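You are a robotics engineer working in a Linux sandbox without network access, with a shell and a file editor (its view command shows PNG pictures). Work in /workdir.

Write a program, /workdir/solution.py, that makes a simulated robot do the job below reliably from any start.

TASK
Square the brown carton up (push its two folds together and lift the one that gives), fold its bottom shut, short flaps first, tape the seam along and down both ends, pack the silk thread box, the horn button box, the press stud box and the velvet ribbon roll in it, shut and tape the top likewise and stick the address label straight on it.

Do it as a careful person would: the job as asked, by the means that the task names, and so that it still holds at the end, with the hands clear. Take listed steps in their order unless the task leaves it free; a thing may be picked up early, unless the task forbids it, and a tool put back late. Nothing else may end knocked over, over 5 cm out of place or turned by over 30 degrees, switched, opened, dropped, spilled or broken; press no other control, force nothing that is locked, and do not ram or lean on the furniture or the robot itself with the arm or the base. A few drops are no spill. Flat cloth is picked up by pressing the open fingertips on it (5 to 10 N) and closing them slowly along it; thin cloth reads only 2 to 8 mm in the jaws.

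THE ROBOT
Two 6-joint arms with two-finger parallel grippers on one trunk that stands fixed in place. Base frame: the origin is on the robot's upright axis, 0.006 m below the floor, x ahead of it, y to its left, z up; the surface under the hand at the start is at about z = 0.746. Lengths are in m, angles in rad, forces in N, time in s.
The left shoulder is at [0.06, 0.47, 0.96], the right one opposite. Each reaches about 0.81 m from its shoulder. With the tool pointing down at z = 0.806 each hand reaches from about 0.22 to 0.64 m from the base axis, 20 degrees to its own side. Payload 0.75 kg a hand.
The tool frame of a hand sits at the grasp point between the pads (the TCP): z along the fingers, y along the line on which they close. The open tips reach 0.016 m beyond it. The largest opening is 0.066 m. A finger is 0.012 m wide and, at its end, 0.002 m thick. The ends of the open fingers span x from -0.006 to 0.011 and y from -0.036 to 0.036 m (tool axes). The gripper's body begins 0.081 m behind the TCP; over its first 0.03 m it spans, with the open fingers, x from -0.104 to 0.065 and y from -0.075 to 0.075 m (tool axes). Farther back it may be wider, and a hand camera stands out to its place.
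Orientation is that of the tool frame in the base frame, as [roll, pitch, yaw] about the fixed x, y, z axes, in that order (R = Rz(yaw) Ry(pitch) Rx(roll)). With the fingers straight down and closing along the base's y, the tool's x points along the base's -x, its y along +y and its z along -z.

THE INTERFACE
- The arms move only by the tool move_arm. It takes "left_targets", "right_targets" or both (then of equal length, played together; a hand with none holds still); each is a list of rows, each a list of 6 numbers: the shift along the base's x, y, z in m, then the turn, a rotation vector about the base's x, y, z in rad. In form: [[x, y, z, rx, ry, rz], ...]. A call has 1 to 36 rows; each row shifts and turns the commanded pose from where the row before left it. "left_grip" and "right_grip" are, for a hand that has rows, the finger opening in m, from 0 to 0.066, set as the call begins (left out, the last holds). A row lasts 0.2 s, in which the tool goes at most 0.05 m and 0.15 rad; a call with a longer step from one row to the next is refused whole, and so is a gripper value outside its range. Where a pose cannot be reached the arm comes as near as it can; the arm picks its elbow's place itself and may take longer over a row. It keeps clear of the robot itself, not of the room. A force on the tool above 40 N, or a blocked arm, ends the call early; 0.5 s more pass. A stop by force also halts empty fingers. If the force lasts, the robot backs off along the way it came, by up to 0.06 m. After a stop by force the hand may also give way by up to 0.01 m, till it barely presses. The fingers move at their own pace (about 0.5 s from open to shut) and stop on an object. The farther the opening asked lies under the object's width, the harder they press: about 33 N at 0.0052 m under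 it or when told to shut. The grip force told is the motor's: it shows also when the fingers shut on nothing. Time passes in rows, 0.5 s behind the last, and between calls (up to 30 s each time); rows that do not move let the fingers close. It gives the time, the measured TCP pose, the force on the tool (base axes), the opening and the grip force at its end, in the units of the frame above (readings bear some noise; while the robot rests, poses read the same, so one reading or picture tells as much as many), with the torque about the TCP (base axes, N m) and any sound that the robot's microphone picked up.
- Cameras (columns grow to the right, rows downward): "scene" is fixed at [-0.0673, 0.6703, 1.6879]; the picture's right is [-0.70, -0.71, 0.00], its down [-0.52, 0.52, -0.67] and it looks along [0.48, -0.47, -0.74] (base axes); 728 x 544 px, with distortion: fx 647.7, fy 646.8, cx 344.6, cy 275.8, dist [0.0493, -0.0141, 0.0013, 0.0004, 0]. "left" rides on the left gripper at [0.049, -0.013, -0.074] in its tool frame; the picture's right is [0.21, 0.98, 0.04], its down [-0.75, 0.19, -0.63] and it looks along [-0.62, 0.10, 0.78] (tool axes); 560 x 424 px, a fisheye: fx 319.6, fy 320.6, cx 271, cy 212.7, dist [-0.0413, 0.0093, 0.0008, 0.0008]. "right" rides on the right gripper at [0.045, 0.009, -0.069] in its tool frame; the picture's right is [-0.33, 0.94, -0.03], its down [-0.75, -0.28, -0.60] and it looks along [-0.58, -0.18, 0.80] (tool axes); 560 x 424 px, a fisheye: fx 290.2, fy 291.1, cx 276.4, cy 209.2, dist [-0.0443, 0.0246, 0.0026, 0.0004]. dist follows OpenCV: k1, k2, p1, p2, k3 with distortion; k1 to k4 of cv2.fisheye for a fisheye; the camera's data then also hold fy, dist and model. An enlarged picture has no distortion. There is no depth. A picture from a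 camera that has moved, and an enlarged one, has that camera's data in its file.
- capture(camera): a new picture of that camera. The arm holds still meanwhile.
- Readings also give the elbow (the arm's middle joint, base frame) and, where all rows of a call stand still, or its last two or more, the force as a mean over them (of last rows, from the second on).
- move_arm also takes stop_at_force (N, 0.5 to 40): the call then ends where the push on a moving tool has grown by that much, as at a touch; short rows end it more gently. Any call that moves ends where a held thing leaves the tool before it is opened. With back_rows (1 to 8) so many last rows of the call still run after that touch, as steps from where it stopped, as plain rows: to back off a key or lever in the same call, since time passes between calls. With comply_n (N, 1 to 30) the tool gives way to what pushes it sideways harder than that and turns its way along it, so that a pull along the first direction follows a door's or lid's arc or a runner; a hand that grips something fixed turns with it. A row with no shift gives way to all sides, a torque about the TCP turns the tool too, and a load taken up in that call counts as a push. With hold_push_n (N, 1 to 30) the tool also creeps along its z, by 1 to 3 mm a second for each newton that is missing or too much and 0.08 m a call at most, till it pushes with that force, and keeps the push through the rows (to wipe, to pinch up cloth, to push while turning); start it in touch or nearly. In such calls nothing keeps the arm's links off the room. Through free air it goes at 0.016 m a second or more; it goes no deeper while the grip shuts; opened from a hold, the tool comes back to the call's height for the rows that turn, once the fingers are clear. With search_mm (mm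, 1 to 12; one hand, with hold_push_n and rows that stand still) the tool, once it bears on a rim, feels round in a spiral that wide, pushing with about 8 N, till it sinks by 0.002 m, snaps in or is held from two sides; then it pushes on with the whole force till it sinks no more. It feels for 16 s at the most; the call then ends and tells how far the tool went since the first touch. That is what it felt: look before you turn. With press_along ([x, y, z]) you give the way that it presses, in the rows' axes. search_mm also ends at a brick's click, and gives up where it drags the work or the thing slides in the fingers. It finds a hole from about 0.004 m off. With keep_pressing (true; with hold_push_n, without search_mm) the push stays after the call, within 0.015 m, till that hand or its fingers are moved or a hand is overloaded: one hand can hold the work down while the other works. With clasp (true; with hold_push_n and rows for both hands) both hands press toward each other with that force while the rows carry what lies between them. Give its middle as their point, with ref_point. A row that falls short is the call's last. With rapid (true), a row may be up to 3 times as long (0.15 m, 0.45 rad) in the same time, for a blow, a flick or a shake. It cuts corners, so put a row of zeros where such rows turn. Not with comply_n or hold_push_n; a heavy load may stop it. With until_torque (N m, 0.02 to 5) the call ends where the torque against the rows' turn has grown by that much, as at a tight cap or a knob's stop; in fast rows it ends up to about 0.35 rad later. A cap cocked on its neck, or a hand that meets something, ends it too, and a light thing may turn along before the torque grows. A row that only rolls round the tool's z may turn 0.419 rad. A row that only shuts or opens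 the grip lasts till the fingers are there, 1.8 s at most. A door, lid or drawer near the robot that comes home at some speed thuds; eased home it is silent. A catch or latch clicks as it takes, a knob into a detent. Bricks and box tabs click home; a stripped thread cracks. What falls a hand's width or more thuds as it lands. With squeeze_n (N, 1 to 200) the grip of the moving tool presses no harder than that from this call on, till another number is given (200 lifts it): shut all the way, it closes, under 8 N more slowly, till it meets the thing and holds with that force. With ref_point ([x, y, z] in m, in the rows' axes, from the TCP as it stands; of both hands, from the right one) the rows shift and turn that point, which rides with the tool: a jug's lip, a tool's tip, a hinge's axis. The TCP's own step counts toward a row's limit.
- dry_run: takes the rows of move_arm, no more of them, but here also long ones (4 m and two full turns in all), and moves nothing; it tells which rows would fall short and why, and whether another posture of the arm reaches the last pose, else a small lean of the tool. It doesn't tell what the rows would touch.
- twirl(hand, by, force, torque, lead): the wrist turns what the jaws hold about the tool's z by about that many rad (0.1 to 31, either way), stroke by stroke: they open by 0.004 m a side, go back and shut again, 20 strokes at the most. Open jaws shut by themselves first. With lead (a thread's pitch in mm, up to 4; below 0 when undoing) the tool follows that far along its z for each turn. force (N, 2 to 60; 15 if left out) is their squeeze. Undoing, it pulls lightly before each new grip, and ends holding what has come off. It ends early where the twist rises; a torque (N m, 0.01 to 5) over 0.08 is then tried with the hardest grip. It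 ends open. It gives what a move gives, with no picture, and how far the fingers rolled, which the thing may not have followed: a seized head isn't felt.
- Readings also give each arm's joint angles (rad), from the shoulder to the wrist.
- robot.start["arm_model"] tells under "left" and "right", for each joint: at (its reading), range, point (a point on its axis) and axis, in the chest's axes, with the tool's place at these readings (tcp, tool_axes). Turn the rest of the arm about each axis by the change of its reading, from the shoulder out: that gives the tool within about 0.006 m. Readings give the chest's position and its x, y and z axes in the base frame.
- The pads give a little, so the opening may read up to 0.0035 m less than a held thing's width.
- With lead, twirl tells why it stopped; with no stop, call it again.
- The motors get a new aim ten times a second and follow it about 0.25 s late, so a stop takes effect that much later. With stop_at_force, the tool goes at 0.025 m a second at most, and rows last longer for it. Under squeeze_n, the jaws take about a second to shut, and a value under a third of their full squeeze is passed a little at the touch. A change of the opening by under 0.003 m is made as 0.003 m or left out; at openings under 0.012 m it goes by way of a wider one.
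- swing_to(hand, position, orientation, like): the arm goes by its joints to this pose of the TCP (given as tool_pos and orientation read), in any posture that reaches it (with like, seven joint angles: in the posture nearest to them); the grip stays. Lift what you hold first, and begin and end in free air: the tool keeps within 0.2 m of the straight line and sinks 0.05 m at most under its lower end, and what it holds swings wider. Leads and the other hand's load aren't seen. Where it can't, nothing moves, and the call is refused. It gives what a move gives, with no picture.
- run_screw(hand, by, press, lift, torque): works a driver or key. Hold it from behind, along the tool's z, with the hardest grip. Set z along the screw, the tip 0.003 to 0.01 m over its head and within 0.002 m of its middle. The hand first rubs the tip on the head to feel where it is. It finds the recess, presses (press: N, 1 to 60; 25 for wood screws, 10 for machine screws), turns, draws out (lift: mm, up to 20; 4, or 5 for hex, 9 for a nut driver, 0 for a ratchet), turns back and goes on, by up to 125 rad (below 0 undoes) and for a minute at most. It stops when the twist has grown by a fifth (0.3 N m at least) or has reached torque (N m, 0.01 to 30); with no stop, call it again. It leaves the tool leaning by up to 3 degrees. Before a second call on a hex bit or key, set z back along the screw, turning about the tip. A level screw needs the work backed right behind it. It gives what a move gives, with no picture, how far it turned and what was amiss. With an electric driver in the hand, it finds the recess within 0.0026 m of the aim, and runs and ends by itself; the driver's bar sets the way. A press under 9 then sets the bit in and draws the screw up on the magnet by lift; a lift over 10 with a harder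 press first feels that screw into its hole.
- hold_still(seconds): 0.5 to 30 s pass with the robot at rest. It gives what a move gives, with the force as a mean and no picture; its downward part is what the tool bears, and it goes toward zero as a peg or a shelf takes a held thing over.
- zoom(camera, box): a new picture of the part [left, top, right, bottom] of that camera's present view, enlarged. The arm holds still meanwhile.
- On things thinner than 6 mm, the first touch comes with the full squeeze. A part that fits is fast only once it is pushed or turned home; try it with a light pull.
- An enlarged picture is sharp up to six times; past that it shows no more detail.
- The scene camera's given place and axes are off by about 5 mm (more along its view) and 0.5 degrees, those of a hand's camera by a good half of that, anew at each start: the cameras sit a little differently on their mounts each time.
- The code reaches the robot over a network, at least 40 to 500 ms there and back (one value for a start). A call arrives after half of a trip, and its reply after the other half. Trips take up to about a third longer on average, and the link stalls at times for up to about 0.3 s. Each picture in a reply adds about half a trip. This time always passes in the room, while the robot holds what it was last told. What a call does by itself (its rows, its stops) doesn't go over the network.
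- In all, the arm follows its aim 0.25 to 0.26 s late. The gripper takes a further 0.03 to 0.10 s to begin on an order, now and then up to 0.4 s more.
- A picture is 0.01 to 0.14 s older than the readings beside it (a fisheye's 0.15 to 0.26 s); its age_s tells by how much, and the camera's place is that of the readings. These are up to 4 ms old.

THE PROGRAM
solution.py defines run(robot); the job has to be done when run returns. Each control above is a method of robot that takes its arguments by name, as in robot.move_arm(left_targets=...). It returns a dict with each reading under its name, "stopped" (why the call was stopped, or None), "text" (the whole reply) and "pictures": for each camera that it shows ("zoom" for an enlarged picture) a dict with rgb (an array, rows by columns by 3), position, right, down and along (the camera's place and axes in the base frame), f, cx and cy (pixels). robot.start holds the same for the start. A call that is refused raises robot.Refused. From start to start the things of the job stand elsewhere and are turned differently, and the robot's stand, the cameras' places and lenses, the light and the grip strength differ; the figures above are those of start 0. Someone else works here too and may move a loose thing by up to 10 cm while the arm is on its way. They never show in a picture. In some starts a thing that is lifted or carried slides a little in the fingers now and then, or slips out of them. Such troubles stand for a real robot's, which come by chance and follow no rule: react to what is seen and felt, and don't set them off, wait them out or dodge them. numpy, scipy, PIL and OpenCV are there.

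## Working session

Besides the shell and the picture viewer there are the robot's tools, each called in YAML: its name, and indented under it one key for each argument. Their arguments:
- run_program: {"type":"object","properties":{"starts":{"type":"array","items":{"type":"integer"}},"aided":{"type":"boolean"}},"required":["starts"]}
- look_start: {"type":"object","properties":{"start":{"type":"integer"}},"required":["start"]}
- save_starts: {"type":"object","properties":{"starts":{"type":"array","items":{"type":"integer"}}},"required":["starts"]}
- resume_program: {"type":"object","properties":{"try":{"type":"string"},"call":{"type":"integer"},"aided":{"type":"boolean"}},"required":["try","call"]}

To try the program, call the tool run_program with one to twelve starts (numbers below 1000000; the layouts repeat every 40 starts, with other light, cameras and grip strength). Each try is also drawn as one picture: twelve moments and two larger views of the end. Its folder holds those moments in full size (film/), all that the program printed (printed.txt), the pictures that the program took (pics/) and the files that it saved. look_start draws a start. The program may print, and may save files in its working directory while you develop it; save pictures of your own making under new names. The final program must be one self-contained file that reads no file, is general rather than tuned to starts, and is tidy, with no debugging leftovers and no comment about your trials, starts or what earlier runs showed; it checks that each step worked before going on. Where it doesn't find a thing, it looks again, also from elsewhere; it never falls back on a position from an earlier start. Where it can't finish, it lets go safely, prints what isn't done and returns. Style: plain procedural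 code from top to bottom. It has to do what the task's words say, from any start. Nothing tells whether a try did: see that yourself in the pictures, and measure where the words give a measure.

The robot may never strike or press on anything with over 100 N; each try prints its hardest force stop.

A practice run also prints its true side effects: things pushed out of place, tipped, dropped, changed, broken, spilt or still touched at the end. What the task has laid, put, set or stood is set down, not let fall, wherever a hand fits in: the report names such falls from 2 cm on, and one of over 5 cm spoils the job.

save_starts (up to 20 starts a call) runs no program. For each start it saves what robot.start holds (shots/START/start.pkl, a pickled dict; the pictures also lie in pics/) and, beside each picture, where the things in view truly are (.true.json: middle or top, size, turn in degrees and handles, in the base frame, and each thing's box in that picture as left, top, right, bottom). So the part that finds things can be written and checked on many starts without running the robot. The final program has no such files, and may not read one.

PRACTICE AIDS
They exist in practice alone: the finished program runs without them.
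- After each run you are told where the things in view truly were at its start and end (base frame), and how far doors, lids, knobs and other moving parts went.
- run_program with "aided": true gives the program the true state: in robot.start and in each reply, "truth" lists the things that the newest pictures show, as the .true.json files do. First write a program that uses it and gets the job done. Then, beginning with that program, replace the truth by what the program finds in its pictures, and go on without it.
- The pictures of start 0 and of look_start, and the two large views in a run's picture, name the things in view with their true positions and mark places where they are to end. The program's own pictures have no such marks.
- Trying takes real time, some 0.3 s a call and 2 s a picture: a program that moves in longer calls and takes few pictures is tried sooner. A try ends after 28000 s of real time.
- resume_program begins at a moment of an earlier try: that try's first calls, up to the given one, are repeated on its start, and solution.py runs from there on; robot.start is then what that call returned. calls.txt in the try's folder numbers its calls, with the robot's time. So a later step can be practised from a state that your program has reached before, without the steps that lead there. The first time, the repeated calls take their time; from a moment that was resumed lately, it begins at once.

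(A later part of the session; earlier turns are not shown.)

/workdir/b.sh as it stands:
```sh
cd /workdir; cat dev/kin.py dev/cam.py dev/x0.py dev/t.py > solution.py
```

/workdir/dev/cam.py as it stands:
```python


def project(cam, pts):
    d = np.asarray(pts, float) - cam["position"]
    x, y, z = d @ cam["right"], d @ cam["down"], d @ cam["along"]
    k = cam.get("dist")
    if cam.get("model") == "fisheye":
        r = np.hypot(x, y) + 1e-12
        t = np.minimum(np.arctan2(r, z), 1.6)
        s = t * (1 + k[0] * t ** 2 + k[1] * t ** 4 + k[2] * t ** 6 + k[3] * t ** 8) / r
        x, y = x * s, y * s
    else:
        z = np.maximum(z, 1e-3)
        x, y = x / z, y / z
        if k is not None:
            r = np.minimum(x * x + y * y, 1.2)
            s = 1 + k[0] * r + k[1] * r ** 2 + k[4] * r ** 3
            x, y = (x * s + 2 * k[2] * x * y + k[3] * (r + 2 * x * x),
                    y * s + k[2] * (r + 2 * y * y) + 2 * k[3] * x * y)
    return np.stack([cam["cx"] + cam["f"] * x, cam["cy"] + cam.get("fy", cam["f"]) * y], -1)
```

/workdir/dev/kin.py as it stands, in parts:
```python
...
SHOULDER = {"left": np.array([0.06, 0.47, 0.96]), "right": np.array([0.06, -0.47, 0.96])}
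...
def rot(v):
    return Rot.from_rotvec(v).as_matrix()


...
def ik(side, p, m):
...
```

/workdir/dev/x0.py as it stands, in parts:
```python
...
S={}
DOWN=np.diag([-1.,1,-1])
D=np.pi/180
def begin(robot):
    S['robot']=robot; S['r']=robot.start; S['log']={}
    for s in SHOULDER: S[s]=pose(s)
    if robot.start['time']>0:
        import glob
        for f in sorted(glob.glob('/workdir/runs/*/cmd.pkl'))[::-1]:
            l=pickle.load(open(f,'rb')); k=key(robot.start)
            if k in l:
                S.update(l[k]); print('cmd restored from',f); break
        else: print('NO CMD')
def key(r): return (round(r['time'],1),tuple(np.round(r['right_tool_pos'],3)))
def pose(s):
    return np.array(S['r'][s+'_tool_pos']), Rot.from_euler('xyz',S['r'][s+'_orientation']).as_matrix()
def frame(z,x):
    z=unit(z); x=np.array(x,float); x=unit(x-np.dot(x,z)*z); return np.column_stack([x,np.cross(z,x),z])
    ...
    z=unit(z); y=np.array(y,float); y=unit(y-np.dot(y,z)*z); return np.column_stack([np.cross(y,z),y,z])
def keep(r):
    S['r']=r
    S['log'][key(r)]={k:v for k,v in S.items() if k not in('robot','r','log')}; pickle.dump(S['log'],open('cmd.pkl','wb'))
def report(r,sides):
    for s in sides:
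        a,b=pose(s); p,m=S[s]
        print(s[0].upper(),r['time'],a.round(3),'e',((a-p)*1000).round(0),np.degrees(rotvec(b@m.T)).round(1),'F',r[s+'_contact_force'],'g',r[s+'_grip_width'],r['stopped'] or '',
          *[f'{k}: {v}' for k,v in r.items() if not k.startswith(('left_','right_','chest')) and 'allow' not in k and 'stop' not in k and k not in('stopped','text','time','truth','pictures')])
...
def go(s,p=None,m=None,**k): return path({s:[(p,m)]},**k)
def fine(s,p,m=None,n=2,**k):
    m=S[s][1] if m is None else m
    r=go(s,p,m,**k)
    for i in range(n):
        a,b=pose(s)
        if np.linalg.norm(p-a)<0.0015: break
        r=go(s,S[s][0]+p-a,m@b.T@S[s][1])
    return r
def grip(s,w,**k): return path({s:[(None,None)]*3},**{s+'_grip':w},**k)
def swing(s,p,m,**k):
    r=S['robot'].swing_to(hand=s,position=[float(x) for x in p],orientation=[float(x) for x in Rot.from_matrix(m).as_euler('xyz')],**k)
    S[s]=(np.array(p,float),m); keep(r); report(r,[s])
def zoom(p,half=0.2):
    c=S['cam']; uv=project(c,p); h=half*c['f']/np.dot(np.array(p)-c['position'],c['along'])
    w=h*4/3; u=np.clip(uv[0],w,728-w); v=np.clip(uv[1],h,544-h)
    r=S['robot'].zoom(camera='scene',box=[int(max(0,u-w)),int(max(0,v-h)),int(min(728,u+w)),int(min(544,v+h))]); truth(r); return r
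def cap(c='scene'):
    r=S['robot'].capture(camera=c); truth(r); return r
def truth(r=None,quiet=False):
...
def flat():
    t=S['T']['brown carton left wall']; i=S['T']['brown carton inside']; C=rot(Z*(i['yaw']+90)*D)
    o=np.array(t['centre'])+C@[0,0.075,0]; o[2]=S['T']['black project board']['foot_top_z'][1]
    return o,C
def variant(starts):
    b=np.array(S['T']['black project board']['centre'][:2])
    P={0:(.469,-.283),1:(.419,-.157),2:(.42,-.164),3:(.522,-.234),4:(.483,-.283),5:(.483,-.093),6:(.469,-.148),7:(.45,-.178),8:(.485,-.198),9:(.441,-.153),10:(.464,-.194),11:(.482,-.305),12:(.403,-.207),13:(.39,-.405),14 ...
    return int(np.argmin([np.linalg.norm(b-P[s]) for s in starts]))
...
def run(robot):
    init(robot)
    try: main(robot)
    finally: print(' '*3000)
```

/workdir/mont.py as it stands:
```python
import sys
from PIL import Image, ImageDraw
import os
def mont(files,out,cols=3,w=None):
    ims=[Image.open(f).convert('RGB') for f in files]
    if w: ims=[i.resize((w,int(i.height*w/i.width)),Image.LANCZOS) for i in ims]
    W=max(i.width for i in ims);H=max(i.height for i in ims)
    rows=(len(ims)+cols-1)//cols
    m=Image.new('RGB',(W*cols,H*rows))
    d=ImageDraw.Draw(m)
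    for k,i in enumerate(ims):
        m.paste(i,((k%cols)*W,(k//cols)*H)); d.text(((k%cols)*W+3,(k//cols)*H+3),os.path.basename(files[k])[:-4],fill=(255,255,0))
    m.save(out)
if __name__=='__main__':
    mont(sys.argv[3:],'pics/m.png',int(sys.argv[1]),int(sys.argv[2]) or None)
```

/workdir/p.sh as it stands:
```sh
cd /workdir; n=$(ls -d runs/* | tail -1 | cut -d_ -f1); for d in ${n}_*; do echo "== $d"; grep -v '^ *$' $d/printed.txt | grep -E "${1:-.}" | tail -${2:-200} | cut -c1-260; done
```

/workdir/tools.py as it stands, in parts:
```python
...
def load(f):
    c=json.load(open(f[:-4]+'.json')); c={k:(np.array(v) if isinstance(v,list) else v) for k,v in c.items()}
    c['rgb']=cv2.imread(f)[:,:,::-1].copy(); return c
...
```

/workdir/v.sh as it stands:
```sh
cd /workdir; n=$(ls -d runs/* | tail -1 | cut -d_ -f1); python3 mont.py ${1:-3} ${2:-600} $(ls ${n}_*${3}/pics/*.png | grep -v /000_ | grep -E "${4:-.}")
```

resume_program:
  try: "009_start7"
  call: 42
  aided: true

```text
start 7: the program ran to its end; ended at 79 s after 25 calls; force stops 0; side effects: parcel board is still touched; swap carton back is still touched; picture: runs/010_start7/film.png
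truly, at the start (base frame, m): brown carton middle [0.463, -0.104, 0.755], turned -96.0 degrees; silk thread box middle [0.341, 0.15, 0.769], turned -164.0 degrees; brown carton inside top [0.418, -0.099, 0.831], turned -96.0 degrees; horn button box middle [0.383, 0.252, 0.768], turned 92.0 degrees; press stud box middle [0.545, 0.231, 0.766], turned -151.0 degrees; velvet ribbon roll middle [0.431, 0.134, 0.768], turned 23.0 degrees; address label middle [0.559, 0.113, 0.828], turned -96.0 degrees; brown carton left bottom flap middle [0.381, -0.066, 0.761], turned to 0.0 degrees (shut 90.0, open 0.0); brown carton front bottom flap middle [0.374, -0.095, 0.755], turned to 0.0 degrees (shut 90.0, open 0.0); brown carton left wall middle [0.465, -0.074, 0.761], turned to 2.0 degrees (shut 90.0, open 0.0); brown carton back bottom flap middle [0.36, -0.244, 0.764], turned to 0.0 degrees (shut 90.0, open 0.0); black project board middle [0.45, -0.178, 0.747], turned -96.0 degrees; brown carton right bottom flap middle [0.361, -0.275, 0.757], turned to -0.0 degrees (shut 90.0, open 0.0); brown carton back wall middle [0.448, -0.253, 0.764], turned to 178.0 degrees (shut 90.0, open 0.0); brown carton right wall middle [0.445, -0.283, 0.757], turned to 2.0 degrees (shut 90.0, open 0.0); brown carton left top flap middle [0.55, -0.082, 0.761], turned to 0.0 degrees (shut 90.0, open 0.0)
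truly, at the end (base frame, m): brown carton middle [0.467, -0.137, 0.755], turned -96.0 degrees; silk thread box middle [0.341, 0.15, 0.769], turned -164.0 degrees; horn button box middle [0.383, 0.251, 0.768], turned 92.0 degrees; press stud box middle [0.545, 0.231, 0.766], turned -151.0 degrees; velvet ribbon roll middle [0.431, 0.134, 0.768], turned 23.0 degrees; address label middle [0.559, 0.113, 0.828], turned -96.0 degrees; brown carton left wall middle [0.478, -0.027, 0.831], turned to 92.9 degrees (shut 90.0, open 0.0); brown carton right wall middle [0.457, -0.239, 0.832], turned to 92.9 degrees (shut 90.0, open 0.0); brown carton left bottom flap middle [0.394, -0.018, 0.831], turned to 0.0 degrees (shut 90.0, open 0.0); brown carton right bottom flap middle [0.372, -0.231, 0.831], turned to -0.0 degrees (shut 90.0, open 0.0); brown carton back wall middle [0.468, -0.129, 0.908], turned to 87.1 degrees (shut 90.0, open 0.0); brown carton back bottom flap middle [0.38, -0.12, 0.908], turned to 0.0 degrees (shut 90.0, open 0.0); brown carton right top flap middle [0.541, -0.248, 0.831], turned to -0.0 degrees (shut 90.0, open 0.0); label feeder middle [0.585, 0.11, 0.79], turned -96.0 degrees; brown carton front bottom flap middle [0.379, -0.128, 0.755], turned to 0.0 degrees (shut 90.0, open 0.0); brown carton back top flap middle [0.556, -0.138, 0.908], turned to 0.0 degrees (shut 90.0, open 0.0)
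truly, parts that move: brown carton left bottom flap turns from 90 (shut) to 0 (open) degrees: 0 at the start, 0 to 0 on the way, 0 at the end; brown carton front bottom flap turns from 90 (shut) to 0 (open) degrees: 0 at the start, 0 to 0 on the way, 0 at the end; brown carton left wall turns from 90 (shut) to 0 (open) degrees: 2 at the start, 2 to 125.9 on the way, 92.9 at the end; brown carton back bottom flap turns from 90 (shut) to 0 (open) degrees: 0 at the start, 0 to 0 on the way, 0 at the end; brown carton right bottom flap turns from 90 (shut) to 0 (open) degrees: -0 at the start, -0 to -0 on the way, -0 at the end; brown carton back wall turns from 90 (shut) to 0 (open) degrees: 178 at the start, 54.1 to 178 on the way, 87.1 at the end; brown carton right wall turns from 90 (shut) to 0 (open) degrees: 2 at the start, 2 to 125.9 on the way, 92.9 at the end; brown carton left top flap turns from 90 (shut) to 0 (open) degrees: 0 at the start, 0 to 0 on the way, 0 at the end
```

```bash
cd /workdir && sh p.sh; sh v.sh 3 600
```

```text
== runs/010_start7
cmd restored from /workdir/runs/009_start7/cmd.pkl
   T carton[0.472, -0.098, 0.755] y-94.0 t0 BW=176.7 LW=3.3 RW=3.3 
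R 50.4 [ 0.412 -0.363  0.784] e [ -4. -26. -11.] [-2.7  1.5 -3.1] F [-3.1, -24.5, -4.0] g 0.0204 
L 50.4 [0.454 0.022 0.769] e [17. 25.  6.] [ 2.5 -1.   1.8] F [-10.8, 28.8, 14.3] g 0.021 
   T carton[0.472, -0.098, 0.755] y-94.0 t0 BW=174.3 LW=5.7 RW=5.7 
R 51.5 [ 0.412 -0.362  0.793] e [ -3. -26. -10.] [-2.7  1.4 -3.1] F [-3.1, -23.9, -3.6] g 0.0204 
L 51.5 [0.454 0.022 0.769] e [17. 25.  6.] [ 2.5 -1.1  1.8] F [-10.9, 28.8, 15.6] g 0.021 
   T carton[0.472, -0.098, 0.755] y-94.0 t0 BW=171.0 LW=9.0 RW=9.0 
R 52.6 [ 0.412 -0.36   0.802] e [ -4. -21.  -8.] [-2.4  1.1 -2.7] F [-2.0, -20.0, -3.2] g 0.0204 
L 52.6 [0.454 0.022 0.769] e [15. 21.  6.] [ 2.6 -1.1  1.6] F [-2.4, 20.1, 14.9] g 0.021 
   T carton[0.472, -0.099, 0.755] y-94.0 t0 BW=167.4 LW=12.6 RW=12.6 
R 53.6 [ 0.411 -0.358  0.814] e [ -4. -16.  -7.] [-2.2  1.2 -2. ] F [-2.4, -15.2, -4.1] g 0.0201 
L 53.6 [0.454 0.021 0.769] e [12. 16.  6.] [ 2.3 -1.1  1.3] F [3.6, 10.8, 14.0] g 0.021 
   T carton[0.472, -0.099, 0.755] y-94.0 t0 BW=163.0 LW=17.0 RW=17.0 
R 54.8 [ 0.409 -0.354  0.823] e [ -6. -10.  -7.] [-1.8  1.3 -1.5] F [-1.5, -9.4, -3.9] g 0.0201 
L 54.8 [0.454 0.022 0.769] e [ 9. 11.  5.] [ 1.8 -0.8  1.1] F [6.5, 5.4, 14.1] g 0.021 
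   T carton[0.471, -0.099, 0.755] y-95.0 t0 BW=159.1 LW=20.9 RW=20.9 
   T carton[0.471, -0.099, 0.755] y-95.0 t0 BW=159.0 LW=21.0 RW=21.0 
R 56.5 [ 0.409 -0.353  0.836] e [-6. -7. -7.] [-1.6  1.3 -1.1] F [-1.2, -4.4, -5.0] g 0.0201 
L 56.5 [0.454 0.022 0.769] e [5. 5. 5.] [ 1.1 -0.8  1. ] F [8.1, -0.5, 11.1] g 0.0207 
   T carton[0.471, -0.099, 0.758] y-95.0 t2 BW=158.7 LW=21.3 RW=21.3 
R 57.6 [ 0.41  -0.349  0.847] e [-5. -8. -8.] [-1.7  1.3 -1.3] F [-0.3, -6.5, -4.3] g 0.0201 
L 57.6 [0.454 0.022 0.769] e [5. 5. 5.] [ 1.1 -0.8  1. ] F [8.2, -2.0, 11.0] g 0.0207 
   T carton[0.471, -0.099, 0.76] y-95.0 t3 BW=156.3 LW=23.7 RW=23.7 
R 58.6 [ 0.412 -0.332  0.868] e [-4. -7. -8.] [-1.7  1.3 -1.1] F [-0.8, -4.9, -4.6] g 0.0201 
L 58.6 [0.454 0.022 0.769] e [5. 5. 5.] [ 1.1 -0.8  1. ] F [7.1, -2.0, 11.9] g 0.0207 
   T carton[0.471, -0.1, 0.757] y-95.0 t1 BW=142.3 LW=37.7 RW=37.7 
R 59.7 [ 0.415 -0.313  0.886] e [-4. -7. -8.] [-1.7  1.3 -0.9] F [0.3, -3.5, -3.9] g 0.0201 
L 59.7 [0.454 0.022 0.769] e [5. 5. 5.] [ 1.1 -0.8  1. ] F [7.2, -0.6, 11.3] g 0.0207 
   T carton[0.471, -0.1, 0.756] y-95.0 t1 BW=131.2 LW=48.8 RW=48.8 
R 60.8 [ 0.417 -0.292  0.901] e [-3. -6. -9.] [-1.9  1.2 -1. ] F [-0.3, -2.9, -4.4] g 0.0201 
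L 60.8 [0.454 0.022 0.769] e [5. 5. 5.] [ 1.1 -0.8  1. ] F [7.0, -0.2, 11.0] g 0.0207 
   T carton[0.471, -0.101, 0.756] y-95.0 t0 BW=120.5 LW=59.5 RW=59.5 
   T carton[0.471, -0.101, 0.756] y-95.0 t0 BW=120.2 LW=59.8 RW=59.8 
R 62.5 [ 0.42  -0.268  0.916] e [-2. -6. -5.] [-1.7  0.5 -0.8] F [-2.8, -3.3, -2.5] g 0.0201 
L 62.5 [0.454 0.022 0.769] e [5. 5. 5.] [ 1.1 -0.8  1. ] F [7.1, -1.2, 11.0] g 0.0204 
   T carton[0.471, -0.101, 0.758] y-95.0 t1 BW=110.7 LW=69.3 RW=69.3 
R 63.6 [ 0.424 -0.242  0.931] e [-1. -5.  4.] [-1.3 -0.4 -0.8] F [-6.8, -4.1, -0.2] g 0.0201 
L 63.6 [0.454 0.022 0.769] e [5. 5. 5.] [ 1.1 -0.8  1. ] F [6.3, -1.4, 9.9] g 0.0204 
   T carton[0.471, -0.101, 0.762] y-95.0 t3 BW=102.6 LW=77.4 RW=77.4 
R 64.8 [ 0.429 -0.221  0.931] e [  2. -10.   2.] [-1.8 -0.4 -1.2] F [-7.3, -9.8, 0.0] g 0.0204 
L 64.8 [0.454 0.022 0.769] e [5. 5. 5.] [ 1.  -0.6  1.2] F [5.8, 0.1, 10.3] g 0.0204 
   T carton[0.468, -0.152, 0.766] y-94.0 t2 BW=74.4 LW=105.6 RW=105.6 
R 65.8 [ 0.43  -0.208  0.931] e [  2. -10.   2.] [-1.9 -0.3 -1.2] F [-8.2, -10.3, -0.2] g 0.0204 
L 65.8 [0.454 0.022 0.769] e [5. 5. 5.] [ 1.  -0.6  1.3] F [5.8, 1.3, 11.1] g 0.0204 
   T carton[0.464, -0.187, 0.788] y-94.0 t4 BW=54.9 LW=125.1 RW=125.1 
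   T carton[0.461, -0.187, 0.789] y-95.0 t5 BW=54.4 LW=125.6 RW=125.6 
   T carton[0.461, -0.187, 0.789] y-95.0 t5 BW=54.3 LW=125.7 RW=125.7 
   T carton[0.461, -0.188, 0.789] y-95.0 t5 BW=54.1 LW=125.9 RW=125.9 
R 68.7 [ 0.429 -0.213  0.927] e [ 1. -3. -2.] [-2.1 -0.1 -0.7] F [4.4, 0.3, 0.7] g 0.0201 
   T carton[0.456, -0.176, 0.777] y-95.0 t6 BW=59.5 LW=120.5 RW=120.5 
R 69.8 [ 0.428 -0.223  0.92 ] e [-0. -1. -8.] [-2.2  0.8 -0.5] F [6.6, 2.1, -2.1] g 0.0201 
   T carton[0.465, -0.151, 0.76] y-95.0 t2 BW=72.1 LW=107.9 RW=107.9 
R 70.9 [ 0.428 -0.232  0.922] e [-0.  2. -7.] [-1.9  0.7 -0.4] F [7.3, 3.6, -2.4] g 0.0201 
   T carton[0.467, -0.137, 0.755] y-96.0 t0 BW=82.2 LW=97.8 RW=97.8 
R 72.0 [ 0.427 -0.244  0.923] e [-1.  2. -6.] [-1.9  0.7 -0.3] F [6.4, 3.2, -1.3] g 0.0201 
   T carton[0.467, -0.137, 0.755] y-96.0 t0 BW=86.9 LW=93.1 RW=93.1 
   T carton[0.467, -0.137, 0.755] y-96.0 t0 BW=87.1 LW=92.9 RW=92.9 
   T carton[0.467, -0.137, 0.755] y-96.0 t0 BW=87.1 LW=92.9 RW=92.9 
```

View /workdir/pics/m.png

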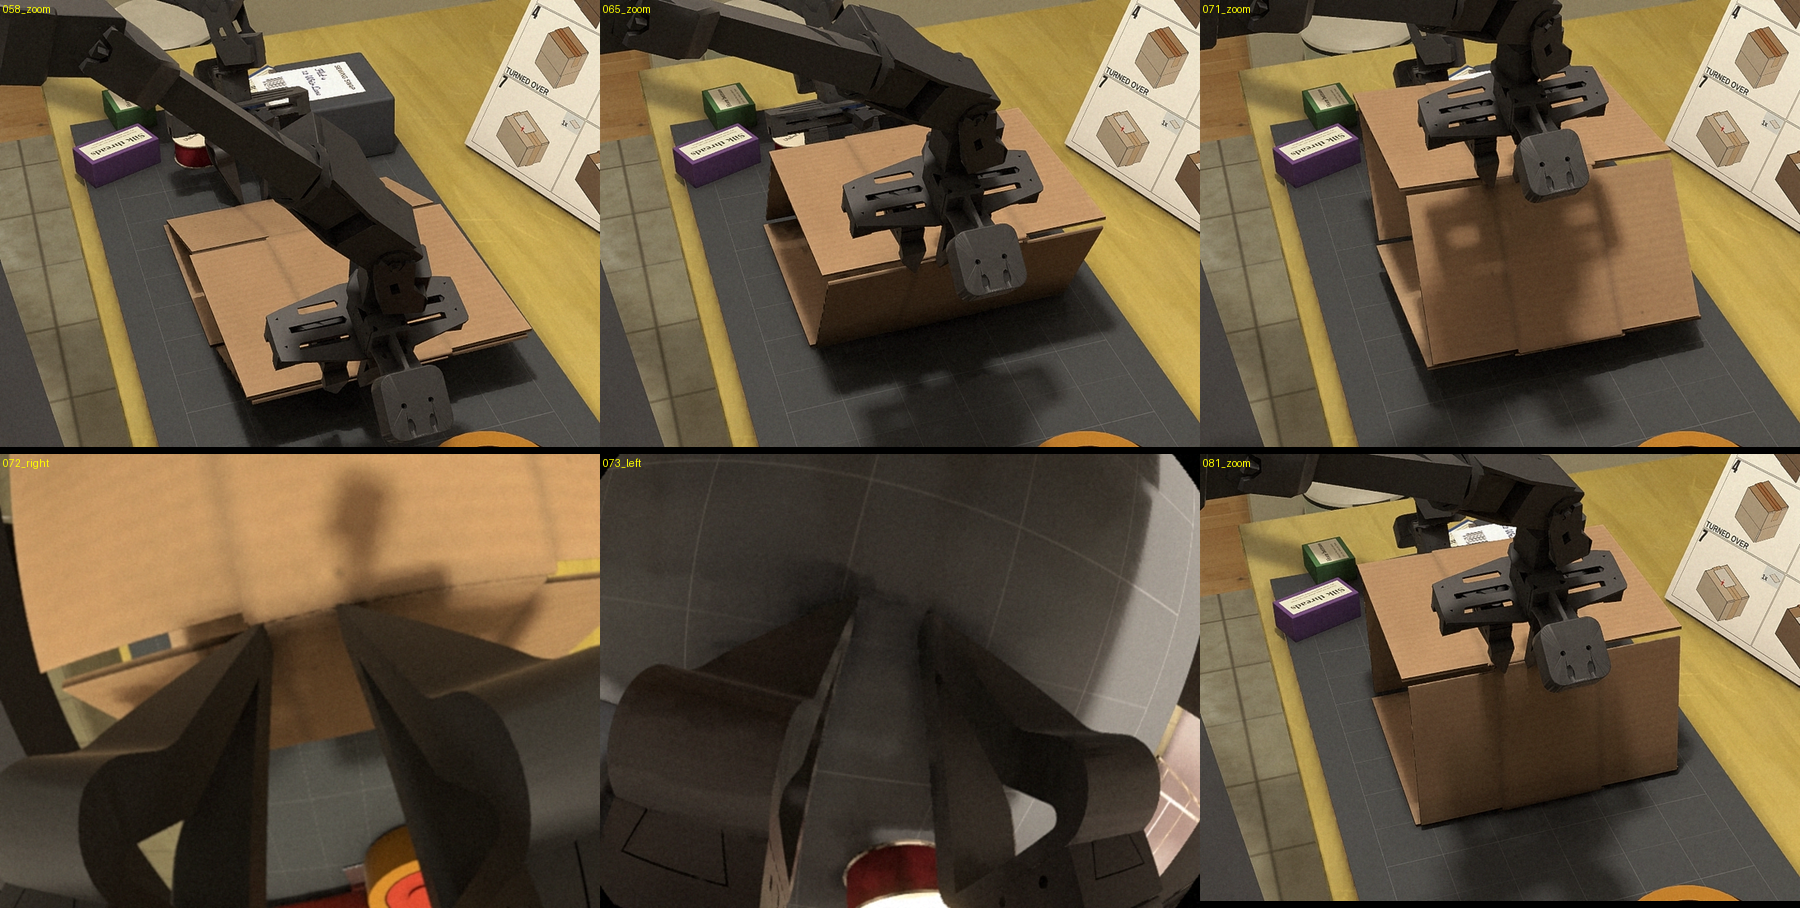

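```bash
cd /workdir && tail -3 runs/010_start7/calls.txt; cat > dev/t.py <<'E'
def main(robot):
    C=rot(Z*-5*D)
    go('left',S['left'][0]+[-0.03,0.01,0.06]); truth()
    go('left',S['left'][0]+[-0.03,0.05,0.12]); truth()
    for i in range(8):
        go('right',S['right'][0]-Y*0.012-Z*0.001*i); truth()
    for i in range(3):
        r=robot.hold_still(seconds=5); truth(r)
    zoom([0.46,-0.12,0.8],0.22)
E
sh b.sh
```

```text
65 72.0 s move_arm
66 77.9 s hold_still
67 78.3 s zoom
```

resume_program:
  try: "010_start7"
  call: 67
  aided: true

```text
start 7: the program crashed; ended at 79 s after 0 calls; force stops 0; side effects: parcel board is still touched; swap carton back is still touched; picture: runs/011_start7/film.png
truly, at the start (base frame, m): brown carton middle [0.463, -0.104, 0.755], turned -96.0 degrees; silk thread box middle [0.341, 0.15, 0.769], turned -164.0 degrees; brown carton inside top [0.418, -0.099, 0.831], turned -96.0 degrees; horn button box middle [0.383, 0.252, 0.768], turned 92.0 degrees; press stud box middle [0.545, 0.231, 0.766], turned -151.0 degrees; velvet ribbon roll middle [0.431, 0.134, 0.768], turned 23.0 degrees; address label middle [0.559, 0.113, 0.828], turned -96.0 degrees; brown carton left bottom flap middle [0.381, -0.066, 0.761], turned to 0.0 degrees (shut 90.0, open 0.0); brown carton front bottom flap middle [0.374, -0.095, 0.755], turned to 0.0 degrees (shut 90.0, open 0.0); brown carton left wall middle [0.465, -0.074, 0.761], turned to 2.0 degrees (shut 90.0, open 0.0); brown carton back bottom flap middle [0.36, -0.244, 0.764], turned to 0.0 degrees (shut 90.0, open 0.0); black project board middle [0.45, -0.178, 0.747], turned -96.0 degrees; brown carton right bottom flap middle [0.361, -0.275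, 0.757], turned to -0.0 degrees (shut 90.0, open 0.0); brown carton back wall middle [0.448, -0.253, 0.764], turned to 178.0 degrees (shut 90.0, open 0.0); brown carton right wall middle [0.445, -0.283, 0.757], turned to 2.0 degrees (shut 90.0, open 0.0); brown carton left top flap middle [0.55, -0.082, 0.761], turned to 0.0 degrees (shut 90.0, open 0.0)
truly, at the end (base frame, m): brown carton middle [0.467, -0.137, 0.755], turned -96.0 degrees; silk thread box middle [0.341, 0.15, 0.769], turned -164.0 degrees; horn button box middle [0.383, 0.251, 0.768], turned 92.0 degrees; press stud box middle [0.545, 0.231, 0.766], turned -151.0 degrees; velvet ribbon roll middle [0.431, 0.134, 0.768], turned 23.0 degrees; address label middle [0.559, 0.113, 0.828], turned -96.0 degrees; brown carton left wall middle [0.478, -0.027, 0.831], turned to 92.9 degrees (shut 90.0, open 0.0); brown carton right wall middle [0.457, -0.239, 0.832], turned to 92.9 degrees (shut 90.0, open 0.0); brown carton left bottom flap middle [0.394, -0.018, 0.831], turned to 0.0 degrees (shut 90.0, open 0.0); brown carton right bottom flap middle [0.372, -0.231, 0.831], turned to -0.0 degrees (shut 90.0, open 0.0); brown carton back wall middle [0.468, -0.129, 0.908], turned to 87.1 degrees (shut 90.0, open 0.0); brown carton back bottom flap middle [0.38, -0.12, 0.908], turned to 0.0 degrees (shut 90.0, open 0.0); brown carton left top flap middle [0.563, -0.035, 0.831], turned to 0.0 degrees (shut 90.0, open 0.0); brown carton right top flap middle [0.541, -0.248, 0.831], turned to -0.0 degrees (shut 90.0, open 0.0); label feeder middle [0.585, 0.11, 0.79], turned -96.0 degrees; brown carton front bottom flap middle [0.379, -0.128, 0.755], turned to 0.0 degrees (shut 90.0, open 0.0)
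truly, parts that move: brown carton left bottom flap turns from 90 (shut) to 0 (open) degrees: 0 at the start, 0 to 0 on the way, 0 at the end; brown carton front bottom flap turns from 90 (shut) to 0 (open) degrees: 0 at the start, 0 to 0 on the way, 0 at the end; brown carton left wall turns from 90 (shut) to 0 (open) degrees: 2 at the start, 2 to 125.9 on the way, 92.9 at the end; brown carton back bottom flap turns from 90 (shut) to 0 (open) degrees: 0 at the start, 0 to 0 on the way, 0 at the end; brown carton right bottom flap turns from 90 (shut) to 0 (open) degrees: -0 at the start, -0 to -0 on the way, -0 at the end; brown carton back wall turns from 90 (shut) to 0 (open) degrees: 178 at the start, 54.1 to 178 on the way, 87.1 at the end; brown carton right wall turns from 90 (shut) to 0 (open) degrees: 2 at the start, 2 to 125.9 on the way, 92.9 at the end; brown carton left top flap turns from 90 (shut) to 0 (open) degrees: 0 at the start, 0 to 0 on the way, 0 at the end
NO CMD
Traceback (most recent call last):
  File "solution.py", line 195, in run
    init(robot)
    ~~~~^^^^^^^
  File "solution.py", line 191, in init
    if 'cam' not in S: S['cam']={k:v for k,v in robot.start['pictures']['scene'].items() if k!='rgb'}
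                                                ~~~~~~~~~~~~~~~~~~~~~~~^^^^^^^^^
KeyError: 'scene'
```

```bash
cd /workdir && sh p.sh; sh v.sh 3 600
```

```text
== runs/011_start7
NO CMD
Traceback (most recent call last):
  File "solution.py", line 195, in run
    init(robot)
    ~~~~^^^^^^^
  File "solution.py", line 191, in init
    if 'cam' not in S: S['cam']={k:v for k,v in robot.start['pictures']['scene'].items() if k!='rgb'}
                                                ~~~~~~~~~~~~~~~~~~~~~~~^^^^^^^^^
KeyError: 'scene'
```

```bash
cd /workdir && python3 - <<'E'
s=open('dev/x0.py').read()
a=s.index('def begin(robot)'); b=s.index('def pose(s)')
s=s[:a]+'''class Wrap:
    def __init__(s,r,n): s.r=r; s.n=n; s.Refused=r.Refused; s.start=r.start; s.f=open('state.pkl','wb')
    def dump(s):
        d={k:v for k,v in S.items() if k!='robot'}; d['r']={k:v for k,v in d['r'].items() if k not in('pictures','truth')}
        pickle.dump((s.n,d),s.f); s.f.flush()
    def __getattr__(s,k):
        def f(**kw):
            s.dump(); s.n+=1; return getattr(s.r,k)(**kw)
        return f
def begin(robot):
    n=0
    if RESUME:
        n=int(RESUME[1]); f=open(f'/workdir/runs/{RESUME[0]}/state.pkl','rb')
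        while True:
            i,d=pickle.load(f)
            if i==n: S.update(d); break
    else:
        S['r']=robot.start
        for s in SHOULDER: S[s]=pose(s)
        if robot.start['time']>0:
            l=pickle.load(open('/workdir/runs/010_start7/cmd.pkl','rb')); S.update(l[key(robot.start)])
    S['robot']=Wrap(robot,n)
    if robot.start.get('time',0)>0 and not RESUME: S['robot'].n=65
def key(r): return (round(r['time'],1),tuple(np.round(r['right_tool_pos'],3)))
'''+s[b:]
a=s.index('def keep(r)'); b=s.index('def report')
s=s[:a]+"def keep(r): S['r']=r\n"+s[b:]
s=s.replace("print(s[0].upper(),r['time']","print(s[0].upper(),S['robot'].n")
s=s.replace("""    try: main(robot)
    finally: print(' '*3000)""","""    try: main(S['robot'])
    finally: S['robot'].dump(); print('END',S['robot'].n); print(' '*3000)""")
open('dev/x0.py','w').write(s)
E
cat > b.sh <<'E'
cd /workdir; (echo "RESUME='$1 $2'.split()"; cat dev/kin.py dev/cam.py dev/x0.py dev/t.py) > solution.py
E
sh b.sh
```

```text
(no output)
```

resume_program:
  try: "010_start7"
  call: 65
  aided: true

```text
start 7: the program ran to its end; ended at 103 s after 14 calls; force stops 0; side effects: none; picture: runs/012_start7/film.png
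truly, at the start (base frame, m): brown carton middle [0.463, -0.104, 0.755], turned -96.0 degrees; silk thread box middle [0.341, 0.15, 0.769], turned -164.0 degrees; brown carton inside top [0.418, -0.099, 0.831], turned -96.0 degrees; horn button box middle [0.383, 0.252, 0.768], turned 92.0 degrees; press stud box middle [0.545, 0.231, 0.766], turned -151.0 degrees; velvet ribbon roll middle [0.431, 0.134, 0.768], turned 23.0 degrees; address label middle [0.559, 0.113, 0.828], turned -96.0 degrees; brown carton left bottom flap middle [0.381, -0.066, 0.761], turned to 0.0 degrees (shut 90.0, open 0.0); brown carton front bottom flap middle [0.374, -0.095, 0.755], turned to 0.0 degrees (shut 90.0, open 0.0); brown carton left wall middle [0.465, -0.074, 0.761], turned to 2.0 degrees (shut 90.0, open 0.0); brown carton back bottom flap middle [0.36, -0.244, 0.764], turned to 0.0 degrees (shut 90.0, open 0.0); black project board middle [0.45, -0.178, 0.747], turned -96.0 degrees; brown carton right bottom flap middle [0.361, -0.275, 0.757], turned to -0.0 degrees (shut 90.0, open 0.0); brown carton back wall middle [0.448, -0.253, 0.764], turned to 178.0 degrees (shut 90.0, open 0.0); brown carton right wall middle [0.445, -0.283, 0.757], turned to 2.0 degrees (shut 90.0, open 0.0); brown carton left top flap middle [0.55, -0.082, 0.761], turned to 0.0 degrees (shut 90.0, open 0.0)
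truly, at the end (base frame, m): brown carton middle [0.467, -0.137, 0.755], turned -96.0 degrees; silk thread box middle [0.341, 0.15, 0.769], turned -164.0 degrees; horn button box middle [0.383, 0.251, 0.768], turned 92.0 degrees; press stud box middle [0.545, 0.231, 0.766], turned -151.0 degrees; velvet ribbon roll middle [0.431, 0.134, 0.768], turned 23.0 degrees; brown carton right wall middle [0.454, -0.268, 0.827], turned to 70.2 degrees (shut 90.0, open 0.0); brown carton right bottom flap middle [0.369, -0.259, 0.826], turned to -0.0 degrees (shut 90.0, open 0.0); brown carton right top flap middle [0.538, -0.277, 0.826], turned to -0.0 degrees (shut 90.0, open 0.0); brown carton back wall middle [0.462, -0.187, 0.9], turned to 109.8 degrees (shut 90.0, open 0.0); brown carton left bottom flap middle [0.391, -0.047, 0.828], turned to 0.0 degrees (shut 90.0, open 0.0); brown carton back bottom flap middle [0.374, -0.178, 0.9], turned to 0.0 degrees (shut 90.0, open 0.0); brown carton left wall middle [0.476, -0.056, 0.828], turned to 70.2 degrees (shut 90.0, open 0.0); brown carton back top flap middle [0.55, -0.196, 0.9], turned to 0.0 degrees (shut 90.0, open 0.0); red tape gun middle [0.429, -0.498, 0.782], turned 4.0 degrees; black project board middle [0.451, -0.178, 0.747], turned -96.0 degrees; brown carton left top flap middle [0.56, -0.064, 0.828], turned to 0.0 degrees (shut 90.0, open 0.0)
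truly, parts that move: brown carton left bottom flap turns from 90 (shut) to 0 (open) degrees: 0 at the start, 0 to 0 on the way, 0 at the end; brown carton front bottom flap turns from 90 (shut) to 0 (open) degrees: 0 at the start, 0 to 0 on the way, 0 at the end; brown carton left wall turns from 90 (shut) to 0 (open) degrees: 2 at the start, 2 to 125.9 on the way, 70.2 at the end; brown carton back bottom flap turns from 90 (shut) to 0 (open) degrees: 0 at the start, 0 to 0 on the way, 0 at the end; brown carton right bottom flap turns from 90 (shut) to 0 (open) degrees: -0 at the start, -0 to -0 on the way, -0 at the end; brown carton back wall turns from 90 (shut) to 0 (open) degrees: 178 at the start, 54.1 to 178 on the way, 109.8 at the end; brown carton right wall turns from 90 (shut) to 0 (open) degrees: 2 at the start, 2 to 125.9 on the way, 70.2 at the end; brown carton left top flap turns from 90 (shut) to 0 (open) degrees: 0 at the start, 0 to 0 on the way, 0 at the end
```

```bash
cd /workdir && sh p.sh; sh v.sh 3 600; tail -2 runs/012*/calls.txt
```

```text
== runs/012_start7
   T carton[0.467, -0.137, 0.755] y-96.0 t0 BW=86.9 LW=93.1 RW=93.1 
L 66 [0.416 0.032 0.803] e [ -3.   5. -20.] [2.5 0.8 0.3] F [6.8, -7.1, -3.5] g 0.0204 
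   T carton[0.467, -0.137, 0.755] y-96.0 t0 BW=87.2 LW=92.8 RW=92.8 
L 67 [0.388 0.076 0.929] e [ -1.  -1. -15.] [2.3 0.5 0. ] F [6.2, -7.4, -1.5] g 0.0204 
   T carton[0.467, -0.137, 0.755] y-96.0 t0 BW=87.2 LW=92.8 RW=92.8 
R 68 [ 0.427 -0.256  0.922] e [-1.  2. -7.] [-1.8  0.7 -0.3] F [8.2, 3.2, -1.3] g 0.0201 
   T carton[0.467, -0.137, 0.755] y-96.0 t0 BW=91.5 LW=88.5 RW=88.5 
R 69 [ 0.427 -0.268  0.923] e [-1.  2. -5.] [-1.7  0.6 -0.3] F [7.4, 2.9, -1.3] g 0.0201 
   T carton[0.467, -0.137, 0.755] y-96.0 t0 BW=96.0 LW=84.0 RW=84.0 
R 70 [ 0.428 -0.28   0.921] e [-0.  2. -5.] [-1.7  0.7 -0.2] F [7.7, 2.9, -1.5] g 0.0201 
   T carton[0.467, -0.137, 0.755] y-96.0 t0 BW=100.5 LW=79.5 RW=79.5 
R 71 [ 0.427 -0.292  0.918] e [-1.  1. -5.] [-1.6  0.7 -0.2] F [7.8, 2.9, -1.6] g 0.0201 
   T carton[0.467, -0.137, 0.755] y-96.0 t0 BW=105.3 LW=74.7 RW=74.7 
R 72 [ 0.426 -0.304  0.915] e [-1.  2. -4.] [-1.6  0.8 -0.2] F [8.6, 2.1, -0.7] g 0.0201 
   T carton[0.467, -0.137, 0.755] y-96.0 t0 BW=109.3 LW=70.7 RW=70.7 
R 73 [ 0.425 -0.316  0.91 ] e [-3.  1. -4.] [-1.5  1.1 -0.1] F [8.1, 2.6, -0.4] g 0.0201 
   T carton[0.467, -0.137, 0.755] y-96.0 t0 BW=109.8 LW=70.2 RW=70.2 
R 74 [ 0.426 -0.328  0.906] e [-2.  2. -2.] [-1.4  0.8 -0.2] F [7.5, 1.2, -0.8] g 0.0201 
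   T carton[0.467, -0.137, 0.755] y-96.0 t0 BW=109.8 LW=70.2 RW=70.2 
R 75 [ 0.425 -0.34   0.901] e [-2.  2. -0.] [-1.2  0.6 -0.1] F [6.2, 1.7, 0.0] g 0.0201 
   T carton[0.467, -0.137, 0.755] y-96.0 t0 BW=109.8 LW=70.2 RW=70.2 
   T carton[0.467, -0.137, 0.755] y-96.0 t0 BW=109.8 LW=70.2 RW=70.2 
   T carton[0.467, -0.137, 0.755] y-96.0 t0 BW=109.8 LW=70.2 RW=70.2 
   T carton[0.467, -0.137, 0.755] y-96.0 t0 BW=109.8 LW=70.2 RW=70.2 
   T carton[0.467, -0.137, 0.755] y-96.0 t0 BW=109.8 LW=70.2 RW=70.2 
END 79
78 101.8 s hold_still
79 102.2 s zoom
```

```bash
cd /workdir && ls pics runs/00[2-5]*/pics | grep -v json | tr '\n' ' '; python3 -c "
import json,glob
for f in glob.glob('shots/2/pics/*.true.json'):
    for t in json.load(open(f))['things']:
        if 'gun' in t['name']: print(t)
"
```

```text
pics: m.png  runs/002_start4/pics: 000_left.png 000_right.png 000_scene.png 001_zoom.png 002_zoom.png 003_zoom.png 004_zoom.png 005_zoom.png 006_zoom.png 008_right.png  runs/003_start14/pics: 000_left.png 000_right.png 000_scene.png 031_scene.png 032_zoom.png 033_zoom.png 036_right.png 038_right.png 041_right.png 043_right.png 050_right.png 054_scene.png  runs/004_start4/pics: 000_left.png 000_right.png 000_scene.png  runs/005_start2/pics: 000_left.png 000_right.png 000_scene.png 004_zoom.png 006_zoom.png 009_zoom.png  runs/005_start6/pics: 000_left.png 000_right.png 000_scene.png 004_zoom.png 006_zoom.png 008_zoom.png  runs/005_start8/pics: 000_left.png 000_right.png 000_scene.png 004_zoom.png 006_zoom.png 008_zoom.png 
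```

```bash
cd /workdir && cat >> dev/x0.py <<'E'
def gunframe():
    b=S['T']['black project board']; B=rot(Z*(b['yaw']+90)*D); o=np.array(b['centre'])+Z*0.006
    return o+B@[0.007,-0.321,0],B@rot(Z*10*D)
def gunm(phi,az=0):
    return rot(Z*az*D)@rot(X*-phi*D)@frame(X,Z)
def like(s,q):
    q=np.array(q)*([-1,1,1,-1,1,-1] if s=='left' else 1); return [float(x) for x in np.insert(q,2,0)]
E
cat > /tmp/a.py <<'E'
RESUME=[]
exec(open('tools.py').read()); exec(open('dev/x0.py').read())
R=np.array([-0.186,-0.035,-0.009])
for az in (0,30):
  for y,z in ((-0.27,0.78),(-0.27,0.94),(-0.06,0.94)):
    for phi in (-60,-30,0,30,60,100,140):
        m=gunm(phi,az); p=np.array([0.42,y,z])-m@R
        print(az,y,z,phi,p.round(2),[np.degrees(q).round() for q in ik('right',p,m)])
E
python3 /tmp/a.py
```

```text
0 -0.27 0.78 -60 [ 0.43 -0.45  0.84] [array([   7.,   45.,  151., -173.,  106.,   62.])]
0 -0.27 0.78 -30 [ 0.43 -0.39  0.92] [array([  24.,   20.,  155., -156.,   85.,   28.]), array([  24.,   20.,  155.,   24.,  -85., -152.])]
0 -0.27 0.78 0 [ 0.43 -0.31  0.97] [array([  44.,   12.,  145., -133.,   74.,  -17.]), array([ 44.,  12., 145.,  47., -74., 163.])]
0 -0.27 0.78 30 [ 0.43 -0.21  0.96] [array([  57.,   21.,  129., -119.,   74.,  -56.]), array([ 57.,  21., 129.,  61., -74., 124.])]
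0 -0.27 0.78 60 [ 0.43 -0.13  0.9 ] [array([  64.,   38.,  112., -113.,   77.,  -88.]), array([ 64.,  38., 112.,  67., -77.,  92.])]
0 -0.27 0.78 100 [ 0.43 -0.08  0.78] [array([  66.,   61.,   92., -111.,   80., -124.]), array([ 66.,  61.,  92.,  69., -80.,  56.])]
0 -0.27 0.78 140 [ 0.43 -0.12  0.66] []
0 -0.27 0.94 -60 [ 0.43 -0.45  1.  ] [array([   7.,   -7.,  157., -172.,   61.,   56.]), array([   7.,   -7.,  157.,    8.,  -61., -124.])]
0 -0.27 0.94 -30 [ 0.43 -0.39  1.08] [array([  24.,  -22.,  148., -142.,   43.,    1.])]
0 -0.27 0.94 0 [ 0.43 -0.31  1.13] [array([  44.,  -17.,  134., -115.,   51.,  -53.]), array([ 44., -17., 134.,  65., -51., 127.])]
0 -0.27 0.94 30 [ 0.43 -0.21  1.12] [array([  57.,   -2.,  121., -107.,   62.,  -87.]), array([ 57.,  -2., 121.,  73., -62.,  93.])]
0 -0.27 0.94 60 [ 0.43 -0.13  1.06] [array([  64.,   15.,  109., -106.,   69., -112.]), array([ 64.,  15., 109.,  74., -69.,  68.])]
0 -0.27 0.94 100 [ 0.43 -0.08  0.94] [array([  66.,   36.,  102., -108.,   75., -139.]), array([ 66.,  36., 102.,  72., -75.,  41.])]
0 -0.27 0.94 140 [ 0.43 -0.12  0.82] [array([  64.,   52.,  106., -114.,   81., -160.]), array([ 64.,  52., 106.,  66., -81.,  20.])]
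0 -0.06 0.94 -60 [ 0.43 -0.24  1.  ] [array([  54.,   10.,  134., -121.,   70.,   30.]), array([  54.,   10.,  134.,   59.,  -70., -150.])]
0 -0.06 0.94 -30 [ 0.43 -0.18  1.08] [array([  59.,    5.,  119., -109.,   65.,  -21.]), array([ 59.,   5., 119.,  71., -65., 159.])]
0 -0.06 0.94 0 [ 0.43 -0.1   1.13] [array([ 66.,  14.,  97., -99.,  67., -67.]), array([ 66.,  14.,  97.,  81., -67., 113.])]
0 -0.06 0.94 30 [0.43 0.   1.12] [array([  70.,   32.,   71.,  -94.,   71., -107.]), array([ 70.,  32.,  71.,  86., -71.,  73.])]
0 -0.06 0.94 60 [0.43 0.08 1.06] [array([  73.,   55.,   39.,  -91.,   73., -146.]), array([ 73.,  55.,  39.,  89., -73.,  34.])]
0 -0.06 0.94 100 [0.43 0.13 0.94] []
0 -0.06 0.94 140 [0.43 0.09 0.82] []
30 -0.27 0.78 -60 [ 0.52 -0.42  0.84] [array([-10.,  43., 129., 140.,  84.,  65.]), array([ -10.,   43.,  129.,  -40.,  -84., -115.])]
30 -0.27 0.78 -30 [ 0.49 -0.37  0.92] [array([ -0.,  23., 141., 149.,  76.,  38.]), array([  -0.,   23.,  141.,  -31.,  -76., -142.])]
30 -0.27 0.78 0 [ 0.45 -0.3   0.97] [array([ 19.,  10., 148., 168.,  68.,   4.])]
30 -0.27 0.78 30 [ 0.4  -0.21  0.96] [array([  44.,   13.,  147., -165.,   70.,  -35.]), array([ 44.,  13., 147.,  15., -70., 145.])]
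30 -0.27 0.78 60 [ 0.36 -0.14  0.9 ] [array([  62.,   28.,  139., -148.,   79.,  -67.]), array([ 62.,  28., 139.,  32., -79., 113.])]
30 -0.27 0.78 100 [ 0.33 -0.1   0.78] [array([  70.,   55.,  124., -140.,   89., -101.]), array([ 70.,  55., 124.,  40., -89.,  79.])]
30 -0.27 0.78 140 [ 0.35 -0.14  0.66] []
30 -0.27 0.94 -60 [ 0.52 -0.42  1.  ] [array([-10.,  10., 134., 134.,  63.,  85.]), array([-10.,  10., 134., -46., -63., -95.])]
30 -0.27 0.94 -30 [ 0.49 -0.37  1.08] [array([ -0.,  -8., 135., 136.,  47.,  64.]), array([  -0.,   -8.,  135.,  -44.,  -47., -116.])]
30 -0.27 0.94 0 [ 0.45 -0.3   1.13] [array([ 19., -19., 136., 158.,  29.,  20.]), array([  19.,  -19.,  136.,  -22.,  -29., -160.])]
30 -0.27 0.94 30 [ 0.4  -0.21  1.12] [array([  44.,  -18.,  137., -152.,   32.,  -54.]), array([ 44., -18., 137.,  28., -32., 126.])]
30 -0.27 0.94 60 [ 0.36 -0.14  1.06] [array([  62.,   -4.,  136., -137.,   51.,  -90.]), array([ 62.,  -4., 136.,  43., -51.,  90.])]
30 -0.27 0.94 100 [ 0.33 -0.1   0.94] [array([  70.,   22.,  135., -138.,   72., -116.]), array([ 70.,  22., 135.,  42., -72.,  64.])]
30 -0.27 0.94 140 [ 0.35 -0.14  0.82] [array([  62.,   47.,  133., -148.,   90., -140.]), array([ 62.,  47., 133.,  32., -90.,  40.])]
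30 -0.06 0.94 -60 [ 0.52 -0.21  1.  ] [array([  29.,   15.,  125.,   -1.,  -51., -119.])]
30 -0.06 0.94 -30 [ 0.49 -0.16  1.08] [array([  39.,    5.,  120., -164.,   36.,   17.]), array([  39.,    5.,  120.,   16.,  -36., -163.])]
30 -0.06 0.94 0 [ 0.45 -0.09  1.13] [array([  53.,    5.,  111., -135.,   34.,  -40.]), array([ 53.,   5., 111.,  45., -34., 140.])]
30 -0.06 0.94 30 [ 0.4  -0.    1.12] [array([  66.,   14.,  100., -119.,   42.,  -84.]), array([ 66.,  14., 100.,  61., -42.,  96.])]
30 -0.06 0.94 60 [0.36 0.07 1.06] [array([  74.,   27.,   90., -115.,   50., -114.]), array([ 74.,  27.,  90.,  65., -50.,  66.])]
30 -0.06 0.94 100 [0.33 0.11 0.94] [array([  78.,   45.,   84., -119.,   59., -143.]), array([ 78.,  45.,  84.,  61., -59.,  37.])]
30 -0.06 0.94 140 [0.35 0.07 0.82] [array([  75.,   58.,   87., -130.,   66., -166.]), array([ 75.,  58.,  87.,  50., -66.,  14.])]
```

```bash
cd /workdir && cat > dev/t.py <<'E'
def main(robot):
    S['tn']=2; v=variant([2,7,10]); phi=[0,20,38][v]
    g,G=gunframe(); o,C=flat()
    m=G@DOWN; p=g+G@[-0.047,-0.017,0.021]
    go('right',p+Z*0.14,m,right_grip=0.05); cap('right')
    fine('right',p+Z*0.06,m); cap('right'); fine('right',p,m); zoom(g,0.15)
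    grip('right',0); cap('right')
    go('right',S['right'][0]+Z*0.03,step=0.01); truth()
    go('right',S['right'][0]+Z*0.25); truth(); cap('right')
    R=np.array([-0.188,-0.035,-0.008]); S['R']=R
    m=C@gunm(phi); a=o+C@[0,-0.32,0.012+0.010]; p=a+Z*0.1-m@R
    swing('right',p,m,like=like('right',ik('right',p,m)[0])); truth(); cap('right'); zoom(a+Z*0.15,0.2)
    fine('right',p-Z*0.06,m); zoom(a+Z*0.05,0.1)
    for i in range(14):
        r=go('right',S['right'][0]-Z*0.005); truth()
        if r['right_contact_force'][2]>8: break
    zoom(a+Z*0.05,0.1); cap('right')
    for i in range(6):
        r=go('right',S['right'][0]+C@Y*0.025,step=0.008); truth()
        if i%2: zoom(a+Z*0.05+Y*0.07,0.12)
    cap('right')
    print(r['text'])
E
sh b.sh
```

```text
(no output)
```

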